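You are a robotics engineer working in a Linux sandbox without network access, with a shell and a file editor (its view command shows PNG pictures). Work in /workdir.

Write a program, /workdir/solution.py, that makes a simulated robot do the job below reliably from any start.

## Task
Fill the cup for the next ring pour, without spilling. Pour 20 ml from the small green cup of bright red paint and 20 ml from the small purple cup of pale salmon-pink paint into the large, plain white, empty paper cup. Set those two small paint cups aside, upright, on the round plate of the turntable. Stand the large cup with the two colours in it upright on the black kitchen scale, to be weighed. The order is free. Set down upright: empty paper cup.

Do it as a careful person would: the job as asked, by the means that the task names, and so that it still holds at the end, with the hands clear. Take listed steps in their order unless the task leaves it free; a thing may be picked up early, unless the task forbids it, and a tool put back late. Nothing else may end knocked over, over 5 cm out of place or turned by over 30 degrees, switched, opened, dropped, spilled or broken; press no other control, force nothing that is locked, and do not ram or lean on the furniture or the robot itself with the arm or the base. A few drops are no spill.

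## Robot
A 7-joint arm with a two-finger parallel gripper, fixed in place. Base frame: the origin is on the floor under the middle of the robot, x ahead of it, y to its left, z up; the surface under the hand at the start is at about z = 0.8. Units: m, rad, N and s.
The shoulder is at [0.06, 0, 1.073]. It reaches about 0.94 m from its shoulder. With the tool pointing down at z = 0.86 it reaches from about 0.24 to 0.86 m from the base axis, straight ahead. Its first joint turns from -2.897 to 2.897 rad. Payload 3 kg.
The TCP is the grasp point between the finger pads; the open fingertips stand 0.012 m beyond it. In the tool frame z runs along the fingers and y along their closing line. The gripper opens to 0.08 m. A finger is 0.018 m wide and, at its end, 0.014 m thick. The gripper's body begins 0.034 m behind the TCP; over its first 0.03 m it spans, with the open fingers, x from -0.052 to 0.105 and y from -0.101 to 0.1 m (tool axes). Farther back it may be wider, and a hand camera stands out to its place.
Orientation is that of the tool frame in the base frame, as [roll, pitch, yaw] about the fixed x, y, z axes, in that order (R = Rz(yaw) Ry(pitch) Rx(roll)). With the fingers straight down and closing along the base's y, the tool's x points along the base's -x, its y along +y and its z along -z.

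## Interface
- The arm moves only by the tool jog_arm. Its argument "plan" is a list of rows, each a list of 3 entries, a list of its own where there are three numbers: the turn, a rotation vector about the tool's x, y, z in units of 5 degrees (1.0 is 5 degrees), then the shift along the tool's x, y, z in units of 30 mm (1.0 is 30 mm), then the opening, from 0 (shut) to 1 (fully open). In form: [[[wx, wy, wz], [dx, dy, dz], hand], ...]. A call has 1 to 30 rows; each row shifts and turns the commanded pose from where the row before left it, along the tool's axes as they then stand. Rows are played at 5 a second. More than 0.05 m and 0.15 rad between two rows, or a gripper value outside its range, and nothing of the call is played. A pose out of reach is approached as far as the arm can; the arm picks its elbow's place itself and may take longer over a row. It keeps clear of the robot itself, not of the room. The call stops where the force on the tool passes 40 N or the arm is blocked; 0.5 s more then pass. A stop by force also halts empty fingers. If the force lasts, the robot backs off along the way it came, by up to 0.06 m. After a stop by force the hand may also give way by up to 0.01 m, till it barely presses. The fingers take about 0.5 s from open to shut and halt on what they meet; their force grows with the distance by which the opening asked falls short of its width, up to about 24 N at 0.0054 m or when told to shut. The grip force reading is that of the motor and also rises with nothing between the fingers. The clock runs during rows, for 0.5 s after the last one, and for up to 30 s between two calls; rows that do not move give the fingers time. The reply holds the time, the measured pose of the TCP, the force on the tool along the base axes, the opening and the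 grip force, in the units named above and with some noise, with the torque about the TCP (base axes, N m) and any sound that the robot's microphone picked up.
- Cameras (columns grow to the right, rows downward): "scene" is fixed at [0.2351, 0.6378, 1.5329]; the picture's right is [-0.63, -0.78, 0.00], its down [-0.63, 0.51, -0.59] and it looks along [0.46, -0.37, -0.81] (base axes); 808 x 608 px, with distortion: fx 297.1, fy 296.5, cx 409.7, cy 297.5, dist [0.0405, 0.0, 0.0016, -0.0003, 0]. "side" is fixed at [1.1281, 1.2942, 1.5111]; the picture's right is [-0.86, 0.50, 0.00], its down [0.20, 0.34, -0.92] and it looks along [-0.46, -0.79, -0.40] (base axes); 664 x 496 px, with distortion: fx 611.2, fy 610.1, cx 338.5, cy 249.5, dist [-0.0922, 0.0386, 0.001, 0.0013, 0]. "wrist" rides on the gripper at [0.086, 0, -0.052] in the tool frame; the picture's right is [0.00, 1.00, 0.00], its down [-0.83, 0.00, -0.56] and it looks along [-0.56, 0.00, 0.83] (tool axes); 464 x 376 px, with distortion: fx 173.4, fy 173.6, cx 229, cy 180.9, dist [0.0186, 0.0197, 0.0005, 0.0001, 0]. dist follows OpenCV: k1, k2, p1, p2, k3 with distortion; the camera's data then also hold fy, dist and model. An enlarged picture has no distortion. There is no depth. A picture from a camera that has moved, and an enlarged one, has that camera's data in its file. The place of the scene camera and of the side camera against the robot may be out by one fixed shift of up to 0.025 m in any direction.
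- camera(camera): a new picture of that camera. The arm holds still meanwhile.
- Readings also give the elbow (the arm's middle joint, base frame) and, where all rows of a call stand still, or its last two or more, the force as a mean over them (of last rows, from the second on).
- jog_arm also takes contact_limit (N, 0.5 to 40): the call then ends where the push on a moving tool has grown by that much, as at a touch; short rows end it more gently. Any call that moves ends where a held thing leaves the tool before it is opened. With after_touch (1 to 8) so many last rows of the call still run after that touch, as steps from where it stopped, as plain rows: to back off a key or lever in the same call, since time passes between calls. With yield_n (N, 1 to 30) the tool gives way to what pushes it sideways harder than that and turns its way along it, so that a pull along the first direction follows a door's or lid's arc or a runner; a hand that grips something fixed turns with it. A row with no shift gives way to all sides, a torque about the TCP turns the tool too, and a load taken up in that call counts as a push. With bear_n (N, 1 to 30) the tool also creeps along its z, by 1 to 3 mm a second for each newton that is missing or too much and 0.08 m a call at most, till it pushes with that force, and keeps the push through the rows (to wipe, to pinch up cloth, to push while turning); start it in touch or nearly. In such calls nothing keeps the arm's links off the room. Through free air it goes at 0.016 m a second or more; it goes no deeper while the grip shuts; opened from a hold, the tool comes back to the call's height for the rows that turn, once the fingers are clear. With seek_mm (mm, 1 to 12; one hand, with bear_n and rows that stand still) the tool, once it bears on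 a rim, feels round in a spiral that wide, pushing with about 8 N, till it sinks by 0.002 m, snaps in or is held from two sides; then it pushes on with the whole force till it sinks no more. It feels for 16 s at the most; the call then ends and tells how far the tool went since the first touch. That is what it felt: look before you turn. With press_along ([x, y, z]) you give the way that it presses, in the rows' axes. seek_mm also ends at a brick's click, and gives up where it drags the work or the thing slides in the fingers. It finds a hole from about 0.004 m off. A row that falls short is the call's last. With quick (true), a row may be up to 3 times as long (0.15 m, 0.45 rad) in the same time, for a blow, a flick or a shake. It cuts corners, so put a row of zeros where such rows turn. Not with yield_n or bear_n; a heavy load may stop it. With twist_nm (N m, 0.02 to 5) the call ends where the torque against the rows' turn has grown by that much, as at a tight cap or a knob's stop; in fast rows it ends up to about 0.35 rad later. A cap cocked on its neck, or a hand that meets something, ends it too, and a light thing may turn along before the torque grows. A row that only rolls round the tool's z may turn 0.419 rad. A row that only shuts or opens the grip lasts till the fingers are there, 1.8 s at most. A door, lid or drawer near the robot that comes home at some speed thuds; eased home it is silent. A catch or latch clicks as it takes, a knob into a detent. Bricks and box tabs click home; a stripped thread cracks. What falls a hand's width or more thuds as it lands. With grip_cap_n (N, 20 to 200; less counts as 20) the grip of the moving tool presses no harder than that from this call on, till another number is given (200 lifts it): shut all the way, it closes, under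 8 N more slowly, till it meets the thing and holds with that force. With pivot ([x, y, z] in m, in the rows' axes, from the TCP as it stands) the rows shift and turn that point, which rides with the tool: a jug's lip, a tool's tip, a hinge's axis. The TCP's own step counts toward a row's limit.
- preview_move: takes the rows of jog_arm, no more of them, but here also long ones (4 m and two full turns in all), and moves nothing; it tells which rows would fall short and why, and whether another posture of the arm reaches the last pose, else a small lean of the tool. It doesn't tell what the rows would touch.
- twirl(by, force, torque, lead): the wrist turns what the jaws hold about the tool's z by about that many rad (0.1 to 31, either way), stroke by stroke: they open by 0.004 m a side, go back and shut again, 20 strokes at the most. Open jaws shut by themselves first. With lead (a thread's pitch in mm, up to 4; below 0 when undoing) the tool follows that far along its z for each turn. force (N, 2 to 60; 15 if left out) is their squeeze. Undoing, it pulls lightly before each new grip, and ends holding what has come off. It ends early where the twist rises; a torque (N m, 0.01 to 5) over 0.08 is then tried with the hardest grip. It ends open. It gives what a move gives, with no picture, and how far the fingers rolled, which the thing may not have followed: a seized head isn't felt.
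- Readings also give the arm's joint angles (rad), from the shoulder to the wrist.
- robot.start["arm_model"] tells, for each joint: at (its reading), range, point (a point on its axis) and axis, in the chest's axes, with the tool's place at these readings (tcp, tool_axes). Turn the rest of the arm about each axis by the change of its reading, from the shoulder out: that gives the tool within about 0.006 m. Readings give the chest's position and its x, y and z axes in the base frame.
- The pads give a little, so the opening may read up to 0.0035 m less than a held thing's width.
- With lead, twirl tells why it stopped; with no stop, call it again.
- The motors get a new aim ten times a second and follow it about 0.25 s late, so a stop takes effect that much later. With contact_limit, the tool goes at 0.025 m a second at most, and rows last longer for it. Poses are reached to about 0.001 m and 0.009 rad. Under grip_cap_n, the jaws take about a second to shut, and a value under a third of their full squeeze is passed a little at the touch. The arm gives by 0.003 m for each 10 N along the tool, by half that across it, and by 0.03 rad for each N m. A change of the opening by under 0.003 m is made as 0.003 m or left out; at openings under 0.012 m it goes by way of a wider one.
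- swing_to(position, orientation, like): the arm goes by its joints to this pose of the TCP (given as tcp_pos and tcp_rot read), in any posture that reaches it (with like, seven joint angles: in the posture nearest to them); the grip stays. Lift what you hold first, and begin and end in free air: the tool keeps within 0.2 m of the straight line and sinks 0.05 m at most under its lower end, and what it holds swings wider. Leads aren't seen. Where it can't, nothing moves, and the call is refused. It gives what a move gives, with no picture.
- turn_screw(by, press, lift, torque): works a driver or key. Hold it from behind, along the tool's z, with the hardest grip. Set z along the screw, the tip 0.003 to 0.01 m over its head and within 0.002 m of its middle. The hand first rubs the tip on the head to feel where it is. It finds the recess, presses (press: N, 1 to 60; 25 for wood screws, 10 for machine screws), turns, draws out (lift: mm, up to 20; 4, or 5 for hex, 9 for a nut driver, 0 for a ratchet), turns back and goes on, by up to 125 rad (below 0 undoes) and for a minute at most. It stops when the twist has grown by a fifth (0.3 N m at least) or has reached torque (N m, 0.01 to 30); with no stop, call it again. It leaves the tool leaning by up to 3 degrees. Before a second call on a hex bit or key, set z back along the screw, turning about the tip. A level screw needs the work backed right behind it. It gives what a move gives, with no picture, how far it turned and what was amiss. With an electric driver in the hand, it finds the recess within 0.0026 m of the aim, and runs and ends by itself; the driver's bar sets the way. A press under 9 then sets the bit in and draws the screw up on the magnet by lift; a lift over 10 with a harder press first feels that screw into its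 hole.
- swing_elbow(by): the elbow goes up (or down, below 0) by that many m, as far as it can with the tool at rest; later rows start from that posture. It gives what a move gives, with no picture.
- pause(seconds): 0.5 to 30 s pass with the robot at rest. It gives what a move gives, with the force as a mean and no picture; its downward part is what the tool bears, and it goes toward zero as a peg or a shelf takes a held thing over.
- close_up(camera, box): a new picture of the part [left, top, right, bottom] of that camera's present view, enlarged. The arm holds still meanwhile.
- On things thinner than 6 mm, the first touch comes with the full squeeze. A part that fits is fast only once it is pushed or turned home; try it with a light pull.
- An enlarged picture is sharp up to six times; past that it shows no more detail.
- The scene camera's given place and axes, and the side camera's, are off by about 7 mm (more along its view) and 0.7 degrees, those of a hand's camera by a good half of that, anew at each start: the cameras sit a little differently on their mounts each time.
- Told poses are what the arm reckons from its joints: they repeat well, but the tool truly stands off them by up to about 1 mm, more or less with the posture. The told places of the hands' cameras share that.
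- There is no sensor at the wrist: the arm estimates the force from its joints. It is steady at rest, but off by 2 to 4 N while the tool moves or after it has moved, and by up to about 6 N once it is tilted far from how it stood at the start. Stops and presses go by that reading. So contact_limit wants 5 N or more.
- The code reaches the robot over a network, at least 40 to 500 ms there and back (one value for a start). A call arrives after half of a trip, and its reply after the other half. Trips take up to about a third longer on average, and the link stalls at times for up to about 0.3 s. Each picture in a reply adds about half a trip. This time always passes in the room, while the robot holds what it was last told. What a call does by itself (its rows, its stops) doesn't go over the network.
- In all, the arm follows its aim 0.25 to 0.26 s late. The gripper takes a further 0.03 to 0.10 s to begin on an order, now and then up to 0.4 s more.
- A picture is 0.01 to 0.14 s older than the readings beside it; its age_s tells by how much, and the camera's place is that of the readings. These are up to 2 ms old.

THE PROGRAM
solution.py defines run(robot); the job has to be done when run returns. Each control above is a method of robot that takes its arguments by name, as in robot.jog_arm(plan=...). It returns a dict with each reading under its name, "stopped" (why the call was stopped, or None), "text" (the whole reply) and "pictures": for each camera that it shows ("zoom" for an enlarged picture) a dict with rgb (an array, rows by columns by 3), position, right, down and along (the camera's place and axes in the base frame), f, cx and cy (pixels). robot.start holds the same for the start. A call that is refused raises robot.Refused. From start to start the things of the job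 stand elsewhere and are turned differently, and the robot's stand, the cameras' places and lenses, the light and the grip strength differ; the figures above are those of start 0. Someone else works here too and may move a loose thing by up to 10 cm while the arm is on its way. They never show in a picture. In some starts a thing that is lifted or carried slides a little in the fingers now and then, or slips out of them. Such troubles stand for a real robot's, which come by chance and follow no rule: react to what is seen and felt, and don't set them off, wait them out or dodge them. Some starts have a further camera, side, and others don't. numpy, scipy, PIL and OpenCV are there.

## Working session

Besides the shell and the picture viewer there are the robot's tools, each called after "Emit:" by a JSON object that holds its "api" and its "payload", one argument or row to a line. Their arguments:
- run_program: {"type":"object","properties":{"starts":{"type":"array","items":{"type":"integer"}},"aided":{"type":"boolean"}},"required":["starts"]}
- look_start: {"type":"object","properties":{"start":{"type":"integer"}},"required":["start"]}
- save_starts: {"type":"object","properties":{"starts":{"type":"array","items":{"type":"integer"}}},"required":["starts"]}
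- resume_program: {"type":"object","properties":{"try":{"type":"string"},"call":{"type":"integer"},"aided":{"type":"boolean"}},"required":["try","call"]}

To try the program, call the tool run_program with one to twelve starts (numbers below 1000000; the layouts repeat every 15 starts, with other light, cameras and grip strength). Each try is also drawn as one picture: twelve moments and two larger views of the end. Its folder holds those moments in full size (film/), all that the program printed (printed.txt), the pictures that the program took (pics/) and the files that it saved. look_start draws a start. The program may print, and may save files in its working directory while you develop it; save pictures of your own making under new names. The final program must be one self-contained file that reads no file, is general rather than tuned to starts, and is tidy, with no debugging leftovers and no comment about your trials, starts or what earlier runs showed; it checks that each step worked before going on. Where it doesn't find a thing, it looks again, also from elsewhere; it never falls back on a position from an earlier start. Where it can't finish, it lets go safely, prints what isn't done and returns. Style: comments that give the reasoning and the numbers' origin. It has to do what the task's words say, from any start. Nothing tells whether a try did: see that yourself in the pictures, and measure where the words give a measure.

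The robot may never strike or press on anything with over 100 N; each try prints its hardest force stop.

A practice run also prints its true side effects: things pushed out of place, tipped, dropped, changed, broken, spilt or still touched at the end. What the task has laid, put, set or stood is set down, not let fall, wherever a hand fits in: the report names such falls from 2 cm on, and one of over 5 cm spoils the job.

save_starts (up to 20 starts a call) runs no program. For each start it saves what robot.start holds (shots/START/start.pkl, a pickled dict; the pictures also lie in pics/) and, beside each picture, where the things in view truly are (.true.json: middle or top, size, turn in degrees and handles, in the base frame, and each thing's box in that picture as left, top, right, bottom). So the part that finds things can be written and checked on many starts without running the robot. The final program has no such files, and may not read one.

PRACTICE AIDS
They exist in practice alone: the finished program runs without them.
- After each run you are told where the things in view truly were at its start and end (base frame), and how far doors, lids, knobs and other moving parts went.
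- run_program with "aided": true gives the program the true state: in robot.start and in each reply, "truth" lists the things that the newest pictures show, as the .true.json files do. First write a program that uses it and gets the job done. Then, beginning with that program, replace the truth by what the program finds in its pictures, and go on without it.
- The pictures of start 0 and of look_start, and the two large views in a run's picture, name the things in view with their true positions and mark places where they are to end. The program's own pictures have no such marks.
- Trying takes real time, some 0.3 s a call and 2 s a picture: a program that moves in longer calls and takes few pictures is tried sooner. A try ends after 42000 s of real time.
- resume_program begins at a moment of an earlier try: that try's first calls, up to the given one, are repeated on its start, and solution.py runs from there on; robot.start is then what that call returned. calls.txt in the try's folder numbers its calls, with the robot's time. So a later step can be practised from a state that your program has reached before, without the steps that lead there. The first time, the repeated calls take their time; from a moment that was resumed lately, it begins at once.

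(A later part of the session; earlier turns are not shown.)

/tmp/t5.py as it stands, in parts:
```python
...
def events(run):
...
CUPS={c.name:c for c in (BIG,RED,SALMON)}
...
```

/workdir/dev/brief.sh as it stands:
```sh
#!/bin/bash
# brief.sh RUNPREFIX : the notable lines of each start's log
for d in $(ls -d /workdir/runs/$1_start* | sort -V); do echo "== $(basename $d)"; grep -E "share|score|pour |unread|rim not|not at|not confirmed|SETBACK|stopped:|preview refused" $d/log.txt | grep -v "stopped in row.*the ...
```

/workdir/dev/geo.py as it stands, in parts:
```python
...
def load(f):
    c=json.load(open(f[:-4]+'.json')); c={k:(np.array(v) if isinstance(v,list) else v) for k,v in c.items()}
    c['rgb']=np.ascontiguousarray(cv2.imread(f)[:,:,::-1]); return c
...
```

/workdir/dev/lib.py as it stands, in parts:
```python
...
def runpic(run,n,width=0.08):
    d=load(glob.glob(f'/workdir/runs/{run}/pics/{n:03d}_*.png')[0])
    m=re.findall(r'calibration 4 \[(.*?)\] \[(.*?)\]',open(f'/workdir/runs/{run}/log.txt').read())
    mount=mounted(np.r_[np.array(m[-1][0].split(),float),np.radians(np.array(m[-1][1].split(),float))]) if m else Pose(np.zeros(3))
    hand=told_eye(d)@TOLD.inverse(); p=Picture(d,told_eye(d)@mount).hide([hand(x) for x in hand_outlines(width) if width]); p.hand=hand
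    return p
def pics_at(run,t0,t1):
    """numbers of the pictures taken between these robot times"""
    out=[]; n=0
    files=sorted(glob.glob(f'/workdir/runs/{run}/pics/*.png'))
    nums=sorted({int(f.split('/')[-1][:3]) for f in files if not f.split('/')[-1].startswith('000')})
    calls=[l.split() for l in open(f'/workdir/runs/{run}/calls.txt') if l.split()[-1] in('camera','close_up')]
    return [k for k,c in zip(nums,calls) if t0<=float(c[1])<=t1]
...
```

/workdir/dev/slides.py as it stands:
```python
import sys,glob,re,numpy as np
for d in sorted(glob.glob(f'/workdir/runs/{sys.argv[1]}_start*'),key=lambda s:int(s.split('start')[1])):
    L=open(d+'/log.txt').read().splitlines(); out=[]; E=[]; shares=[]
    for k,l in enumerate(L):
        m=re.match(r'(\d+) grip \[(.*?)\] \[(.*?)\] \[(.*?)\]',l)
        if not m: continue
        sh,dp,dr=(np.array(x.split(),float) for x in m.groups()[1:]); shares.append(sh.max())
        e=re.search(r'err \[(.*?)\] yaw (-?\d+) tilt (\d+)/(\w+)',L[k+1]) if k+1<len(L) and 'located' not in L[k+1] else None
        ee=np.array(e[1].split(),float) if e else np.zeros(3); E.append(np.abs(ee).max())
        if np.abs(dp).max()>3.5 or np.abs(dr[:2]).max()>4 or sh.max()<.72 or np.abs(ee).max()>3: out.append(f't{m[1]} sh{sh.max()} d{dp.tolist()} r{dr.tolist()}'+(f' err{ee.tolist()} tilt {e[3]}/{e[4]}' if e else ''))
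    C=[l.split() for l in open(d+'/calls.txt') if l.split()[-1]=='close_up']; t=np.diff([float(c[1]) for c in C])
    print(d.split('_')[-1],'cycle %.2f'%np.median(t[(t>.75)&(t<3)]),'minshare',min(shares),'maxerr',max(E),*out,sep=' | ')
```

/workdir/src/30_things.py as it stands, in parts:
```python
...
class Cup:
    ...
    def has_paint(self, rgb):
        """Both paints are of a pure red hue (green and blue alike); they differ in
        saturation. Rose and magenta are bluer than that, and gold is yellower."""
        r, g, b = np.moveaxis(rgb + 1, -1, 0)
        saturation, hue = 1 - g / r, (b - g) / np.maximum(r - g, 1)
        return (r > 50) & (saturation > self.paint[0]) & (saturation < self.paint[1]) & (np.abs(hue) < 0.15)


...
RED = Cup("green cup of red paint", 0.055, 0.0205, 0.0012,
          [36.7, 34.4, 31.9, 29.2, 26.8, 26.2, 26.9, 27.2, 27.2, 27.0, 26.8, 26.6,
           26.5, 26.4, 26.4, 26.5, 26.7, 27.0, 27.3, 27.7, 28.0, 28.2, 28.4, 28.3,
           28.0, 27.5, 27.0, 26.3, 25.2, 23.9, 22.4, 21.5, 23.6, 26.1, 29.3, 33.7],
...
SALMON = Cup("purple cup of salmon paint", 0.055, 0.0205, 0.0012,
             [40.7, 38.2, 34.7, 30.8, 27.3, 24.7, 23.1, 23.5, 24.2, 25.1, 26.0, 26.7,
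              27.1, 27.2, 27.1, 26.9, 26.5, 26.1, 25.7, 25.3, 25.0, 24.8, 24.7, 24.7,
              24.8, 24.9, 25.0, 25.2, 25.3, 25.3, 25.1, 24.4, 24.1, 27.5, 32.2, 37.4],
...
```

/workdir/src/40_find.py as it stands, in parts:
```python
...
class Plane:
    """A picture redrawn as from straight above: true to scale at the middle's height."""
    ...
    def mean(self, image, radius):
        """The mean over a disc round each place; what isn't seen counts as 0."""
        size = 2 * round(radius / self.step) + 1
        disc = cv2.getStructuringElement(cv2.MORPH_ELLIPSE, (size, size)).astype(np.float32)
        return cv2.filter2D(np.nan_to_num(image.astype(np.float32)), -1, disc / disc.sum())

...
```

View /workdir/v/a.png

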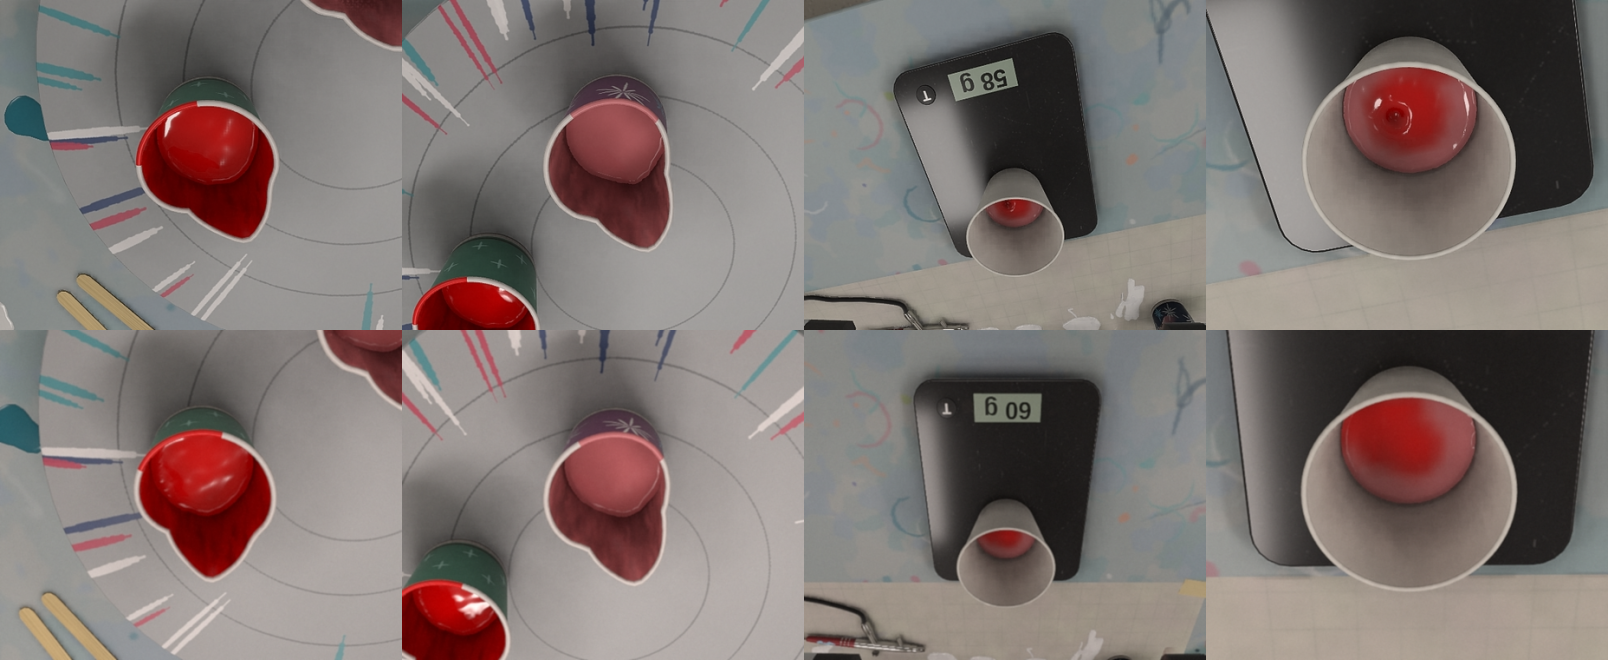

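```bash
cd /workdir
cat > /tmp/t8.py <<'E'
__name__='x'
exec(open('/tmp/t5.py').read())
C=[]
for s in range(20):
    st=pickle.load(open(f'shots/{s}/start.pkl','rb')); im=np.array(st['pictures']['wrist']['rgb'],float); m=im[355:374,120:340].mean((0,1))
    C.append([st['chest position'][2],m[1],m[0]/m[1],m[2]/m[1]])
C=np.array(C); print('chest z',np.ptp(C[:,0]),'grey',C[:,1].min(),C[:,1].max(),'r/g',C[:,2].min(),C[:,2].max(),C[:,2].std(),'b/g',C[:,3].min(),C[:,3].max(),C[:,3].std())
R={RED.name:[],SALMON.name:[]}
for run in sorted(glob.glob('runs/01[89]_start*')):
    run=run[5:]; seen=set()
    for kind,t,name,pose in events(run):
        if kind=='located' and name in R and name not in seen:
            seen.add(name); cup=CUPS[name]; best=None
            for n in pics_at(run,t-.7,t+1.2):
                pl=Plane(runpic(run,n,0),pose.p+cup.top,0.016,0.001); r,g,b=np.moveaxis(pl.rgb+1,-1,0); sat=1-g/r; hue=(b-g)/np.maximum(r-g,1)
                v=[np.mean(cup.has_paint(pl.rgb)),*np.nanpercentile(sat,[20,80]),*np.nanpercentile(hue,[20,80]),np.nanpercentile(r,20)]
                if best is None or v[0]>best[0]: best=v
            R[name].append(best)
for k,v in R.items(): v=np.array(v); print(k,'[share sat20 sat80 hue20 hue80 r20]\n min',v.min(0).round(2),'\n max',v.max(0).round(2))
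E
python3 /tmp/t8.py
```

```text
chest z 0.00039999999999995595 grey 84.05765550239235 137.89114832535884 r/g 0.9903748209124562 1.0717326433569014 0.023096728621057737 b/g 0.9231524912484607 1.0102876994807497 0.020843108962506667
green cup of red paint [share sat20 sat80 hue20 hue80 r20]
 min [ 0.93  0.81  0.98 -0.02 -0.   90.65] 
 max [  0.98   0.98   0.99  -0.     0.   143.52]
purple cup of salmon paint [share sat20 sat80 hue20 hue80 r20]
 min [ 0.93  0.45  0.48 -0.    0.01 76.13] 
 max [  0.99   0.48   0.56   0.08   0.1  128.  ]
```

```bash
cd /workdir && ls && wc -l src/*.py && cat src/00_head.py src/10_geometry.py src/15_hand.py src/20_picture.py src/30_things.py
```

```text
dev
pics
runs
shots
solution.py
src
start0
v
    9 src/00_head.py
   75 src/10_geometry.py
   37 src/15_hand.py
  129 src/20_picture.py
   85 src/30_things.py
  229 src/40_find.py
   45 src/45_display.py
   41 src/50_stereo.py
  138 src/60_arm.py
  147 src/70_plan.py
  462 src/80_job.py
 1397 total
from contextlib import suppress
from functools import partial

import cv2
import numpy as np
from scipy import ndimage
from scipy.optimize import least_squares
from scipy.spatial import cKDTree
from scipy.spatial.transform import Rotation
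# ------------------------------------------------------------------ geometry

UP = np.array([0.0, 0.0, 1.0])
DOWN = np.diag([-1.0, 1.0, -1.0])      # fingers down, camera on the robot's side
SHOULDER = np.array([0.06, 0.0, 1.073])


def rot(vector):
    return Rotation.from_rotvec(vector).as_matrix()


def rotvec(matrix):
    return Rotation.from_matrix(matrix).as_rotvec()


def wrap(angle, low=-np.pi):
    return (angle - low) % (2 * np.pi) + low


def unit(vectors):
    return vectors / np.linalg.norm(vectors, axis=-1, keepdims=True)


def heading(angle):
    return np.stack([np.cos(angle), np.sin(angle), np.zeros_like(angle)], -1)


def bearing(point):
    return np.arctan2(point[1] - SHOULDER[1], point[0] - SHOULDER[0])


def span(a, b=SHOULDER):
    """Level distance between points."""
    return np.linalg.norm((np.asarray(a) - b)[..., :2], axis=-1)


def at_height(point, z):
    return np.array([point[0], point[1], z])


def tool(yaw, pitch=0.0):
    """Tool axes with a level closing line. The camera looks towards yaw;
    a positive pitch leans the hand that way too, which lifts the camera."""
    return rot(UP * yaw) @ rot([0.0, pitch, 0.0]) @ DOWN


class Pose:
    """A place p and axes R; pose @ pose chains them, pose(points) maps points."""

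    def __init__(self, p, R=np.eye(3)):
        self.p, self.R = np.array(p, float), np.array(R, float)

    def __matmul__(self, other):
        return Pose(self(other.p), self.R @ other.R)

    def __call__(self, points):
        return np.asarray(points) @ self.R.T + self.p

    def inverse(self):
        return Pose(-self.R.T @ self.p, self.R.T)

    def shifted(self, by):
        return Pose(self.p + by, self.R)

    @property
    def yaw(self):
        return np.arctan2(self.R[1, 0], self.R[0, 0])

    @property
    def tilt(self):
        return np.arccos(np.clip(self.R[2, 2], -1, 1))


def standing(point, yaw=0.0):
    return Pose(point, rot(UP * yaw))
# ------------------------------------------------------------------ the hand

CAMERA = np.array([0.086, 0.0, -0.052])     # the wrist camera, in tool axes
LOOK = np.array([-0.563, 0.0, 0.827])       # its line of sight
OPEN = 0.08


def hand_boxes(opening):
    """The hand as boxes (low corner, high corner) in tool axes. The sizes are
    those of the data sheet, and for the finger's flare those seen in pictures."""
    half = opening / 2
    finger = np.array([[[-width, half, low], [width, half + thickness, high]] for low, high, width, thickness in
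                       [(-0.005, 0.012, 0.009, 0.014), (-0.012, -0.005, 0.009, 0.019),
                        (-0.019, -0.012, 0.010, 0.023), (-0.036, -0.019, 0.011, 0.027)]])
    body = [[[-0.022, -0.101, -0.105], [0.022, 0.101, -0.034]],
            [[-0.052, -0.017, -0.105], [-0.02, 0.017, -0.044]],
            [[0.02, -0.014, -0.105], [0.108, 0.014, -0.052]],       # camera and stalk
            [[-0.05, -0.05, -0.27], [0.05, 0.05, -0.105]]]          # wrist
    return np.concatenate([finger, np.sort(finger * [1, -1, 1], axis=1), body])


def corners(boxes):
    """The eight corners of each box."""
    pick = np.indices((2, 2, 2)).reshape(3, -1).T
    return boxes[:, pick, [0, 1, 2]]


def gap(boxes, points):
    """The least distance between the boxes and each of the points."""
    outside = np.maximum(boxes[:, None, 0] - points, points - boxes[:, None, 1])
    return np.linalg.norm(np.maximum(outside, 0), axis=-1).min(0)


def hand_outlines(opening):
    """The convex parts that stand in the wrist camera's view: fingers and body."""
    parts = np.maximum(corners(hand_boxes(opening)), [-1, -1, CAMERA[2]])
    return [parts[:4].reshape(-1, 3), parts[4:8].reshape(-1, 3), parts[8]]
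# ------------------------------------------------------------------ pictures


def told_eye(data):
    return Pose(data["position"], np.array([data["right"], data["down"], data["along"]], float).T)


def mounted(error):
    return Pose(error[:3], rot(error[3:]))


class Picture:
    """A picture, with its camera's lens in data and its camera's pose in eye."""

    def __init__(self, data, eye):
        self.data, self.eye = data, eye
        self.rgb = np.array(data["rgb"], np.float32)
        self.size = np.array(self.rgb.shape[1::-1])

    def depth(self, points):
        return (np.asarray(points) - self.eye.p) @ self.eye.R[:, 2]

    def project(self, points):
        return lens(self.data, self.eye.inverse()(points))

    def sample(self, image, pixels):
        """Values of an image of this size at pixels; NaN outside it."""
        flat = np.asarray(pixels, np.float32).reshape(-1, pixels.shape[-2], 2)
        values = cv2.remap(image, flat, None, cv2.INTER_LINEAR, borderValue=(np.nan,) * 3)
        return values.reshape(pixels.shape[:-1] + image.shape[2:])

    def colours(self, points):
        return self.sample(self.rgb, self.project(points))

    def hide(self, parts):
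        """Blanks what convex parts, given by their corners, cover."""
        covered = np.zeros(self.rgb.shape[:2], np.uint8)
        for points in parts:
            hull = cv2.convexHull(np.clip(self.project(points), -2e4, 2e4).astype(np.int32))
            cv2.fillConvexPoly(covered, hull, 1)
        self.rgb[covered > 0] = np.nan
        return self


def lens(data, local):
    """Pixels of points that are given in the camera's axes (OpenCV's model)."""
    z = np.maximum(local[..., 2], 1e-3)
    x, y = local[..., 0] / z, local[..., 1] / z
    if data.get("dist") is not None:
        k1, k2, p1, p2, k3 = data["dist"]
        r = np.minimum(x * x + y * y, 4.0)      # the polynomial holds no farther out
        gain = 1 + r * (k1 + r * (k2 + r * k3))
        x, y = (x * gain + 2 * p1 * x * y + p2 * (r + 2 * x * x),
                y * gain + 2 * p2 * x * y + p1 * (r + 2 * y * y))
    return np.stack([data["f"] * x + data["cx"], data.get("fy", data["f"]) * y + data["cy"]], -1)


def grid(frame, half_x, half_y, step):
    """Points of the frame's xy plane, as an image with rows along y."""
    nx, ny = round(half_x / step), round(half_y / step)
    x, y = np.meshgrid(np.arange(-nx, nx + 1) * step, np.arange(-ny, ny + 1) * step)
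    return frame(np.stack([x, y, np.zeros_like(x)], -1))


def blur(image, sigma):
    return cv2.GaussianBlur(image, (0, 0), sigma)


def whiteness(rgb, sigma):
    """The log of the weakest colour: high on white paper, low on paint and printed walls."""
    return np.log(blur(rgb, sigma).min(-1) + 15)


def across(picture, outline):
    """A closed outline's pixels, and at each the step in pixels for a metre outward."""
    pixels = picture.project(outline)
    along = unit(np.roll(pixels, -1, 0) - np.roll(pixels, 1, 0))
    normal = np.c_[along[:, 1], -along[:, 0]]
    normal *= np.sign(np.sum(normal * (pixels - pixels.mean(0))))
    return pixels, normal * (picture.data["f"] / picture.depth(outline))[:, None]


class Mark:
    """A closed line on a cup that is whiter at one offset (outward, in metres) than
    at others. use picks the points that count; near_side only those facing the camera."""

    def __init__(self, points, light, darks, use=True, near_side=False):
        self.points, self.light, self.darks, self.near_side = points, light, darks, near_side
        self.use = np.broadcast_to(use, len(points))

    def shown(self, picture, pose):
        facing = np.sum(unit(self.points * [1, 1, 0]) * unit(pose.inverse()(picture.eye.p) - self.points), 1)
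        return self.use & (facing > 0.3 if self.near_side else True)

    def strength(self, picture, image, pixels, outward):
        light = picture.sample(image, pixels + outward * self.light)
        steps = np.array([light - picture.sample(image, pixels + outward * dark) for dark in self.darks])
        return steps.min(0) + 0.05 * np.clip(steps.sum(0), -1, 1)


class Trace:
    """Where a mark shows within reach of where a cup's pose puts it."""

    def __init__(self, picture, mark, pose, reach):
        self.mark = mark
        pixels, self.outward = across(picture, pose(mark.points))
        offsets = np.arange(-reach, reach + 1e-6, 0.0002)[:, None]
        lines = pixels[:, None] + self.outward[:, None] * offsets
        strength = mark.strength(picture, whiteness(picture.rgb, 0.8), lines, self.outward[:, None])
        self.shown = mark.shown(picture, pose) & np.isfinite(strength[:, len(offsets) // 2])
        strength = ndimage.uniform_filter1d(np.nan_to_num(strength, nan=-1.0), 5, axis=1)
        # Of two clear peaks the nearer one wins, since the background has edges too.
        peak = (strength > 0.025) & (strength == ndimage.maximum_filter1d(strength, 7, axis=1))
        rating = np.where(peak, np.minimum(strength, 0.1) - 15 * np.abs(offsets.T), -1)
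        self.pixels = lines[np.arange(len(lines)), rating.argmax(1)]
        self.found = self.shown & peak.any(1)

    def misses(self, pixels):
        """How far, in metres, the mark's projected points lie off what was found."""
        return np.sum((pixels - self.pixels) * self.outward, 1) / np.sum(self.outward ** 2, 1) * self.found

    def hits(self, pixels):
        """How many of them lie on it, to 0.6 mm."""
        return np.sum(self.found & (np.abs(self.misses(pixels)) < 0.0006))


def robust_fit(misses, start):
    """Least squares over misses in metres that gives up on those far over 0.4 mm."""
    return least_squares(lambda x: 1000 * misses(x), start, loss="cauchy", f_scale=0.4, x_scale="jac").x
# ------------------------------------------------------------------ the things
# Their sizes and colours were measured on enlarged wrist pictures.

TABLE = 0.8
PAN = TABLE + 0.018                 # top of the scale
PLATE = TABLE + 0.07                # top of the turntable
PLATE_RADIUS = 0.144
SCALE_HALF = (0.109, 0.084)         # the scale's frame: x leads away from the display
LCD_MIDDLE, LCD_HALF = np.array([-0.0865, 0.0, 0.0]), (0.0125, 0.0303)
PAN_MIDDLE = np.array([0.018, 0.0, 0.0])


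def circle(radius, z=0.0, count=72):
    return heading(np.arange(count) * 2 * np.pi / count) * np.reshape(radius, (-1, 1)) + UP * z


def rectangle(half, count):
    """Points on a rectangle's sides, short of its corners, and their outward normals."""
    run = np.linspace(-0.8, 0.8, count)[:, None]
    normals = heading(np.arange(4) * np.pi / 2)
    points = [(n + run * np.cross(UP, n)) * [*half, 0] for n in normals]
    return np.concatenate(points), np.repeat(normals, count, 0)


class Cup:
    """A kind of cup. Its frame lies in the middle of its foot, x towards the spout.
    foot, roll: the radii of the foot and of the rim's rolled edge; radii: of the rim
    in mm, evenly all round; smeared: the arc in degrees where paint hides its white;
    paint: the range of the paint's saturation; wall: a test for the wall's colour;
    grams_per_degree: what the spout gives for a degree of tilt, by the scale."""

    def __init__(self, name, height, foot, roll, radii, smeared=(0, 0), paint=None, wall=None, grams_per_degree=None):
        self.name, self.height, self.foot, self.paint, self.wall = name, height, foot, paint, wall
        self.grams_per_degree = grams_per_degree
        degrees = np.arange(72) * 5
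        self.radii = np.interp(degrees, np.arange(len(radii)) * 360 / len(radii), radii, period=360) / 1000
        self.rim = circle(self.radii, height)
        self.white = (degrees < smeared[0]) | (degrees >= smeared[1])
        self.normals = unit(np.cross(np.roll(self.rim, -1, 0) - np.roll(self.rim, 1, 0), UP))
        self.top = UP * height
        # From afar the rolled rim is a light line. Close by it lies in
        # the hand's shadow, and only its edges against the cup itself can be relied on;
        # on a printed cup so can the white band round the foot.
        self.far_marks = [Mark(self.rim, 0.0, (-0.002, 0.002), self.white)]
        middle = self.rim - UP * 0.0003
        self.near_marks = self.far_marks + [Mark(middle, 0.0006 - roll, (-0.0006 - roll,), self.white)]
        self.held_marks = [Mark(middle, 0.0006 - roll, (-0.0006 - roll,))]
        if wall:
            self.held_marks += [Mark(middle, roll - 0.0006, (roll + 0.0006,), near_side=True),
                                Mark(circle(foot, 0.003) + [0.001, 0, 0], 0.0006, (-0.0006,), near_side=True)]

    def shell(self, levels=6):
        """Points all over the outer wall."""
        foot = circle(self.foot)
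        return np.concatenate([foot + (self.rim - foot) * t for t in np.linspace(0, 1, levels)])[::2]

    def has_paint(self, rgb):
        """Both paints are of a pure red hue (green and blue alike); they differ in
        saturation. Rose and magenta are bluer than that, and gold is yellower."""
        r, g, b = np.moveaxis(rgb + 1, -1, 0)
        saturation, hue = 1 - g / r, (b - g) / np.maximum(r - g, 1)
        return (r > 50) & (saturation > self.paint[0]) & (saturation < self.paint[1]) & (np.abs(hue) < 0.15)


def is_green(rgb):
    r, g, b = np.moveaxis(rgb + 3, -1, 0)
    return (r < 0.88 * g) & (b < 0.95 * g)


def is_purple(rgb):
    r, g, b = np.moveaxis(rgb + 3, -1, 0)
    return (r > 1.12 * g) & (b > g) & (r < 1.6 * b)


BIG = Cup("large white cup", 0.0845, 0.030, 0.0008, [41.7])
RED = Cup("green cup of red paint", 0.055, 0.0205, 0.0012,
          [36.7, 34.4, 31.9, 29.2, 26.8, 26.2, 26.9, 27.2, 27.2, 27.0, 26.8, 26.6,
           26.5, 26.4, 26.4, 26.5, 26.7, 27.0, 27.3, 27.7, 28.0, 28.2, 28.4, 28.3,
           28.0, 27.5, 27.0, 26.3, 25.2, 23.9, 22.4, 21.5, 23.6, 26.1, 29.3, 33.7],
          smeared=(160, 240), paint=(0.72, 1.01), wall=is_green, grams_per_degree=1.15)
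SALMON = Cup("purple cup of salmon paint", 0.055, 0.0205, 0.0012,
             [40.7, 38.2, 34.7, 30.8, 27.3, 24.7, 23.1, 23.5, 24.2, 25.1, 26.0, 26.7,
              27.1, 27.2, 27.1, 26.9, 26.5, 26.1, 25.7, 25.3, 25.0, 24.8, 24.7, 24.7,
              24.8, 24.9, 25.0, 25.2, 25.3, 25.3, 25.1, 24.4, 24.1, 27.5, 32.2, 37.4],
             smeared=(105, 195), paint=(0.33, 0.62), wall=is_purple, grams_per_degree=2.1)
```

```bash
cd /workdir && cat src/40_find.py src/45_display.py src/50_stereo.py
```

```text
# ------------------------------------------------------------------ finding


class Plane:
    """A picture redrawn as from straight above: true to scale at the middle's height."""

    WAYS = 16

    def __init__(self, picture, middle, half, step):
        self.step = step
        self.points = grid(Pose(middle), half, half, step)
        self.rgb = picture.colours(self.points)
        self.light = whiteness(self.rgb, 0.6)

    def beside(self, image, offset):
        """For each place, the image's value at that offset from it."""
        shift = np.float32([[1, 0, -offset[0] / self.step], [0, 1, -offset[1] / self.step]])
        return cv2.warpAffine(image, shift, image.shape[1::-1], borderValue=(np.nan,) * 3)

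    def line(self, way):
        """Up to 1 where a thin light line crosses this way."""
        sides = [self.beside(self.light, way * reach) for reach in (-0.0025, 0.0025)]
        return np.clip((self.light - np.maximum(*sides)) / 0.06, -0.3, 1)

    def edge(self, way):
        """Up to 1 where it gets lighter this way, down to -1 where it gets darker."""
        ahead, behind = (self.beside(self.light, way * self.step * k) for k in (1, -1))
        return np.clip((ahead - behind) / 0.25, -1, 1)

    def match(self, response, points, ways, yaws):
        """For each place: a pattern's best mean response over the yaws, and that yaw."""
        margin = int(np.linalg.norm(points[:, :2], axis=1).max() / self.step) + 2
        angles = np.arange(self.WAYS) * 2 * np.pi / self.WAYS
        maps = [np.pad(np.nan_to_num(response(way)), margin) for way in heading(angles)]
        rows, columns = self.light.shape
        totals = np.zeros((len(yaws), rows, columns), np.float32)
        for total, yaw in zip(totals, yaws):
            offsets = np.rint(standing(np.zeros(3), yaw)(points) / self.step).astype(int) + margin
            which = np.rint((np.arctan2(ways[:, 1], ways[:, 0]) + yaw) / angles[1]).astype(int) % self.WAYS
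            for (x, y, _), k in zip(offsets, which):
                total += maps[k][y:y + rows, x:x + columns]
        return totals.max(0) / len(points), np.asarray(yaws)[totals.argmax(0)]

    def mean(self, image, radius):
        """The mean over a disc round each place; what isn't seen counts as 0."""
        size = 2 * round(radius / self.step) + 1
        disc = cv2.getStructuringElement(cv2.MORPH_ELLIPSE, (size, size)).astype(np.float32)
        return cv2.filter2D(np.nan_to_num(image.astype(np.float32)), -1, disc / disc.sum())

    def peaks(self, score, least, apart=0.04):
        """Rows and columns of the score's peaks, the highest first."""
        rows, columns = np.nonzero((score > least) & (score == ndimage.maximum_filter(score, apart / self.step)))
        return sorted(zip(rows, columns), key=lambda at: -score[at])


def turns(count):
    return np.arange(count) * 2 * np.pi / count


def spot_big(picture, middle, half):
    """A light ring round a colourless hollow. Like the other spot functions it
    gives (score, pose) for likely places within half of the middle."""
    plane = Plane(picture, at_height(middle, middle[2] + BIG.height), half, 0.0015)
    ring = np.max([plane.match(plane.line, BIG.rim * size, BIG.normals, [0.0])[0]
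                   for size in (0.96, 1.0, 1.04)], 0)       # the told camera place may be 4 % out
    tint = np.ptp(plane.rgb, axis=-1) / (plane.rgb.max(-1) + 10)
    score = ring * plane.mean(tint < 0.25, 0.035)
    return [(score[at], Pose(plane.points[at] - BIG.top)) for at in plane.peaks(score, 0.25)]


def wall_share(picture, cup, foot):
    """How much of the wall that faces the camera has the cup's colour."""
    facing = heading(np.arctan2(*(picture.eye.p - foot)[1::-1]) + np.linspace(-0.7, 0.7, 9))
    wall = np.array([foot + UP * z + facing * (cup.foot + 0.08 * z) for z in np.linspace(0.008, 0.04, 6)])
    return cup.wall(picture.colours(wall)).mean()


def spot_small(cup, picture, middle, half):
    """A disc of the paint's colour, no larger than the cup, over a wall of the cup's colour."""
    plane = Plane(picture, at_height(middle, middle[2] + cup.height), half, 0.002)
    paint = cup.has_paint(plane.rgb)
    disc = plane.mean(paint, 0.022) - np.maximum(plane.mean(paint, 0.05) - 0.3, 0)
    feet = [(disc[at], plane.points[at] - cup.top) for at in plane.peaks(disc, 0.3)]
    return [(score * (0.3 + wall_share(picture, cup, foot)), Pose(foot)) for score, foot in feet]


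def spot_plate(picture, middle, half, laden=0.0):
    """A smooth disc with streaks that run outwards along its border.
    laden is the share of it that needn't be smooth."""
    plane = Plane(picture, middle, half, 0.003)
    ways = circle(1.0)
    sideways = np.cross(UP, ways)

    def change(way):
        return np.abs(plane.edge(way))

    def mean_change(radius, directions):
        return plane.match(change, ways * radius, directions, [0.0])[0]

    streaks = blur(mean_change(0.9 * PLATE_RADIUS, sideways) - mean_change(0.9 * PLATE_RADIUS, ways), 1)
    smooth = 1 - plane.mean(np.maximum(change(ways[0]), change(ways[18])) > 0.25, 0.7 * PLATE_RADIUS)
    score = (3 * streaks + 0.5 * mean_change(PLATE_RADIUS, ways)) * np.minimum(smooth + laden, 1) ** 4
    return [(score[at], Pose(plane.points[at])) for at in plane.peaks(score, 0.15, 0.2)]


def spot_scale(picture, middle, half):
    """A dark rectangle with the light display at one end."""
    plane = Plane(picture, middle, half, 0.003)
    (case, outwards), (lcd, inwards) = rectangle(SCALE_HALF, 6), rectangle(LCD_HALF, 6)
    score, yaw = plane.match(plane.edge, np.r_[case, lcd + LCD_MIDDLE], np.r_[outwards, -inwards], turns(90))
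    return [(score[at], standing(plane.points[at], yaw[at])) for at in plane.peaks(score, 0.45, 0.2)]


def fit_marks(picture, marks, place, start, slack=None):
    """Fits place(x), a cup's pose, to the picture. slack says how far x may stray
    from start at the price of one miss of a millimetre. Gives the pose and the
    share of the marks in view that bears it out."""
    x = np.array(start, float)
    weight = 0 if slack is None else 0.001 / np.array(slack)

    def pixels(y):
        return [picture.project(place(y)(mark.points)) for mark in marks]

    for reach in (0.003, 0.002, 0.0014):
        traces = [Trace(picture, mark, place(x), reach) for mark in marks]
        x = robust_fit(lambda y: np.concatenate([*map(Trace.misses, traces, pixels(y)), (y - start) * weight]), x)
    return place(x), sum(map(Trace.hits, traces, pixels(x))) / max(sum(t.shown.sum() for t in traces), 40)


def confirm_cup(marks, picture, pose):
    """A standing cup's pose, made finer; None if the cup isn't within some millimetres
    of there. On the cup about 0.6 of the marks or more agree, beside it under 0.4."""
    pose, share = fit_marks(picture, marks, lambda x: standing([x[0], x[1], pose.p[2]], x[2]),
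                            [*pose.p[:2], pose.yaw], [0.01, 0.01, 0.3])
    if share < 0.65: log("share", round(share, 2))  # DBG
    return pose if share > 0.48 else None


def measure_cup(cup, picture, near):
    """The pose of a cup that stands within 2 cm of near; None if it isn't there.
    The right cup scores over 0.7, its neighbours and the painting about 0.4."""
    plane = Plane(picture, near + cup.top, 0.07, 0.001)
    yaws = [0.0] if cup is BIG else turns(60)
    score, yaw = plane.match(plane.line, cup.rim[cup.white], cup.normals[cup.white], yaws)
    if cup is not BIG:
        score *= np.minimum(plane.mean(cup.has_paint(plane.rgb), 0.021) / 0.6, 1)      # the rest may be glare
    score[span(plane.points, near) > 0.02] = 0
    at = np.unravel_index(score.argmax(), score.shape)
    if score[at] < 0.7: log("score", cup.name, round(score[at], 2))  # DBG
    if score[at] < 0.55:
        return None
    return confirm_cup(cup.far_marks, picture, standing(plane.points[at] - cup.top, yaw[at]))


def measure_scale(picture, near):
    """The scale's pose, from the edges of its case and above all of its display."""
    found = spot_scale(picture, at_height(near, PAN), 0.2)
    if not found or found[0][0] < 0.65:
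        return None
    rough = found[0][1]
    (case, outwards), (lcd, inwards) = rectangle(SCALE_HALF, 6), rectangle(LCD_HALF, 12)
    points, ways = np.r_[case, lcd + LCD_MIDDLE], np.r_[outwards, -inwards]
    offsets = np.linspace(-0.005, 0.005, 41)
    light = picture.colours(rough(points[:, None] + ways[:, None] * offsets[:, None]))[..., 1]
    rise = np.nan_to_num(ndimage.gaussian_filter1d(light, 2, axis=1, order=1))
    edges = points + ways * offsets[rise.argmax(1), None]
    x = robust_fit(lambda x: np.sum((standing([*x[:2], 0], x[2])(points) - edges) * ways, 1), np.zeros(3))
    return rough @ standing([*x[:2], 0], x[2])


def measure_plate(picture, near):
    """The plate scores over 0.7, also with a cup on it (a fifth of its smooth part); clutter under 0.5."""
    found = spot_plate(picture, at_height(near, PLATE), 0.26, laden=0.2)
    if not found or found[0][0] < 0.7: log("plate score", found and found[0][0])  # DBG
    return found[0][1] if found and found[0][0] > 0.52 else None


def trace_big(picture, near):
    """The large cup's rim in a picture whose camera may be well out of place."""
    found = spot_big(picture, near, 0.09)
    if not found:
        return None
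    pose, share = fit_marks(picture, BIG.far_marks, Pose, found[0][1].p)
    return Trace(picture, BIG.far_marks[0], pose, 0.0014) if share > 0.6 else None


def fit_mount(views, near):
    """The camera's true mount and the large cup's place, from (picture, trace) pairs;
    and the least share of the rim that agrees with them in any picture."""
    def pixels(x):
        rim = BIG.rim + at_height(x[6:], TABLE)
        return [lens(picture.data, (told_eye(picture.data) @ mounted(x[:6])).inverse()(rim)) for picture, _ in views]

    def misses(x):
        # The mount is right to about 5 mm and 0.01 rad: these weigh as 0.5 mm misses.
        return np.concatenate([trace.misses(seen) for (_, trace), seen in zip(views, pixels(x))]
                              + [0.1 * x[:3], 0.05 * x[3:6]])

    x = robust_fit(misses, least_squares(misses, np.r_[np.zeros(6), near[:2]]).x)
    share = min(trace.hits(seen) / trace.shown.sum() for (_, trace), seen in zip(views, pixels(x)))
    return mounted(x[:6]), at_height(x[6:], TABLE), share


def measure_grip(cup, picture, hand, guess):
    """How a held cup sits in the hand (its pose in tool axes); None if it isn't seen.
    Between the flat pads it can slide, swing about their closing line and spin:
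    those are tried coarsely first, then the best tries are fitted finely."""
    def place(x):
        return hand @ Pose(x[:3], rot(x[3:6])) @ guess @ standing(np.zeros(3), x[6])

    image = whiteness(picture.rgb, 0.0006 * picture.data["f"] / picture.depth(place(np.zeros(7))(cup.top)))
    slides = grid(Pose([0, 0, 0.005], rot([np.pi / 2, 0, 0])), 0.009, 0.012, 0.0015).reshape(-1, 1, 3)
    tries = []
    for swing in np.arange(-0.4, 0.41, 0.04):
        for spin in [0.0] if cup is BIG else np.arange(-0.3, 0.31, 0.15):
            pose, strengths = place(np.r_[0, 0, 0, 0, swing, 0, spin]), []
            for mark in cup.held_marks:
                shown, points = mark.shown(picture, pose), pose(mark.points)
                if shown.any():
                    pixels = picture.project(points[shown] + slides @ hand.R.T)
                    strengths.append(mark.strength(picture, image, pixels, across(picture, points)[1][shown]))
            scores = np.clip(np.nan_to_num(np.hstack(strengths)) / 0.12, -0.5, 1).mean(1)
            tries.append((scores.max(), np.r_[slides[scores.argmax(), 0], 0, swing, 0, spin]))
    starts = [np.zeros(7)] + [start for _, start in sorted(tries, key=lambda entry: -entry[0])[:3]]
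    slack = [0.005, 0.003, 0.005, 0.03, 0.1, 0.03, 0.01 if cup is BIG else 0.1]
    fits = [fit_marks(picture, cup.held_marks, place, start, slack) for start in starts]
    pose, share = max(fits, key=lambda fit: fit[1] + 0.08 * (fit is fits[0]))     # no change is likeliest
    d = (hand.inverse() @ pose); log("grip", np.round([f[1] for f in fits], 2), (1000 * (d(cup.top) - guess(cup.top))).round(1), np.degrees(rotvec(d.R @ guess.R.T)).round(1))  # DBG
    return hand.inverse() @ pose if share > 0.6 else None
# ------------------------------------------------------------------ the display

# The scale's digits as they show in an enlarged picture, in cells of 1.2 mm.
DIGITS = """
...::::.......:::......::::......::::........:::...::::::::.....:::....::::::::....::::......::::...
..+####:....:+##+....:+####+...:+####+......:###:..+######+...:+###+..:########:.:+####+...:+####+..
.+##++##:..+####+....+##++##+..+#+++##+.....+###:..+#+:::::..:##++##+.:+++++###:.+#+::##+..+##++##:.
.+#+..+#+..++:+#+...:##:..+##.:##:..+#+....:#+##:..+#:.......+#+..:+:.......+#+.:##:..+##.:##:..+#+.
:##:..+#+..:..+#+....::...+##..::...+#+...:#+:##:..##:.:....:##:...........:##:.:##:..:##.:##:..:##:
:##:..:##.....+#+........:+#+......:##+...+#::##:.:##+###+..:##::++:.......+#:...+#+::+#+.:##:..:##:
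:##:..:##:....+#+.......:+##:....:###+...:#+.:##:.:#######+.:#######:.....+#+:....+####+..:##+.:+##:
:##:..:##:....+#+......:+##:.....:###+:..+#:.:##:.:++:..+##::##+::###....:##:....:##++##:..+#######:
:##:..:##:....+#+.....:###:........:+#+.+#+:::##:.......:##::##:..:##:...:##:...:##:..:##:..+##++##:
:##:..+##.....+#+....:+#+:.....::...:##:+########+......:##::##:..:##:...+#+....:##:..:##:......:##:
.##:..+#+.....+#+....+#+:.....:##:..:##:++++++##++:##:..:##:.+#+..:##:..:##:....:##:..:##:.:+:..+#+.
.+##++##:..+++###++::###+++++::###++##+......:##:.:###++##+..:##++##+...:##:.....##+::+#+:.+##++##:.
..+####+...########::########:.:#####+:......:##:..:#####+:...+####+:...:##:.....:######:..:#####+..
...:+::....::::::::.:::::::::....:++:.........::.....::::......::+:......::........:+:::.....:+::...
"""
FIELD_HALF, FIELD_STEP = (0.0138, 0.0096), 0.0012 / 2
FIELD = Pose(LCD_MIDDLE + [0.0025, 0.0101, 0.0], [[0, -1, 0], [-1, 0, 0], [0, 0, -1]])   # left of the "g"


def number_patterns():
    """0 to 99 as they fill the field: the text is centred, so one digit stands midway."""
    art = np.float32([[".:+#".index(mark) for mark in row] for row in DIGITS.split()])
    digits = np.hsplit(cv2.resize(art, None, fx=2, fy=2, interpolation=cv2.INTER_CUBIC), 10)
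    texts = [np.hstack([digits[int(d)] for d in str(number)]) for number in range(100)]
    return [np.pad(text, ((1, 2), (23 - text.shape[1] // 2, 21 - text.shape[1] // 2))) for text in texts]


PATTERNS = number_patterns()


def read_grams(picture, scale):
    """The number on the display, or None unless one pattern clearly fits best."""
    slack = 0.004                    # for the error of the scale's pose
    grey = picture.colours(grid(scale @ FIELD, FIELD_HALF[0] + slack, FIELD_HALF[1] + slack, FIELD_STEP))[..., 1]
    if np.isnan(grey).mean() > 0.3:
        return None
    ink = -blur(np.nan_to_num(grey, nan=np.nanmedian(grey)), 0.9)       # as soft as the patterns
    misfits = np.array([1 - cv2.matchTemplate(ink, pattern, cv2.TM_CCOEFF_NORMED).max() for pattern in PATTERNS])
    best, second = np.argsort(misfits)[:2]
    MISFITS.append((best, round(float(misfits[best]), 3), round(float(misfits[second] / misfits[best]), 2)))  # DBG
    return int(best) if misfits[best] < 0.1 and misfits[second] > 1.25 * misfits[best] else None
# ------------------------------------------------------------------ what stands around


def raised_points(main, others):
    """Points on whatever stands above the table, from enlarged pictures taken a
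    few centimetres apart. Each pixel gets the height at which the other pictures
    agree with it best. Only clear agreement counts, which leaves edges and rims."""
    heights = TABLE + np.arange(-2, 60) * 0.004
    width, rows = main.size
    u, v = np.meshgrid(np.arange(width), np.arange(rows))
    rays = np.stack([(u - main.data["cx"]), (v - main.data["cy"]), np.full(u.shape, main.data["f"])], -1)
    rays = rays @ main.eye.R.T
    rays /= np.maximum(-rays[..., 2:], 1)           # one metre down each
    frame = np.float32([[0, 0], [width, 0], [width, rows], [0, rows]]) * 0.8 + 20
    frame_rays = rays[frame[:, 1].astype(int), frame[:, 0].astype(int)]

    def detail(picture):
        """Faint and strong edges made alike, whatever the exposure."""
        soft = blur(np.sqrt(picture.rgb), 1.3)
        soft -= 0.85 * blur(soft, 4)
        contrast = np.sqrt(blur(np.nan_to_num(soft - blur(soft, 4)) ** 2, 3).mean(-1, keepdims=True))
        return soft * 0.5 / (contrast + 0.3)

    own, details, costs = detail(main), [detail(other) for other in others], []
    for height in heights:
        marks, misfits = main.eye.p + frame_rays * (main.eye.p[2] - height), []
        for other, image in zip(others, details):
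            warp = cv2.getPerspectiveTransform(np.float32(other.project(marks)), np.floor(frame))
            seen = cv2.warpPerspective(image, warp, (width, rows), borderValue=(np.nan,) * 3)
            misfits.append(blur(np.fmin(cv2.transform(cv2.absdiff(seen, own), np.ones((1, 3))), 3), 2))
        costs.append(np.sum(misfits, 0) - np.max(misfits, 0))      # one view may be blocked
    costs = np.array(costs)
    best, least = costs.argmin(0), costs.min(0)
    elsewhere = np.where(np.abs(np.arange(len(heights))[:, None, None] - best) > 4, costs, np.inf).min(0)
    clear = (least < 0.7 * elsewhere) & (elsewhere - least > 0.4) & (heights[best] > TABLE + 0.014)
    slope = np.linalg.norm(np.gradient(blur(np.sqrt(main.rgb), 0.8), axis=(0, 1)), axis=0).sum(-1)
    clear &= slope > 0.35 * ndimage.maximum_filter(np.nan_to_num(slope), 21)    # the edge, not its halo
    points = main.eye.p + rays[clear] * (main.eye.p[2] - heights[best[clear], None])
    cells, counts = np.unique(np.rint(points / 0.004), axis=0, return_counts=True)
    points = cells[counts > 1] * 0.004
    return points[cKDTree(points).query_ball_point(points, 0.01, return_length=True) > 5]
```

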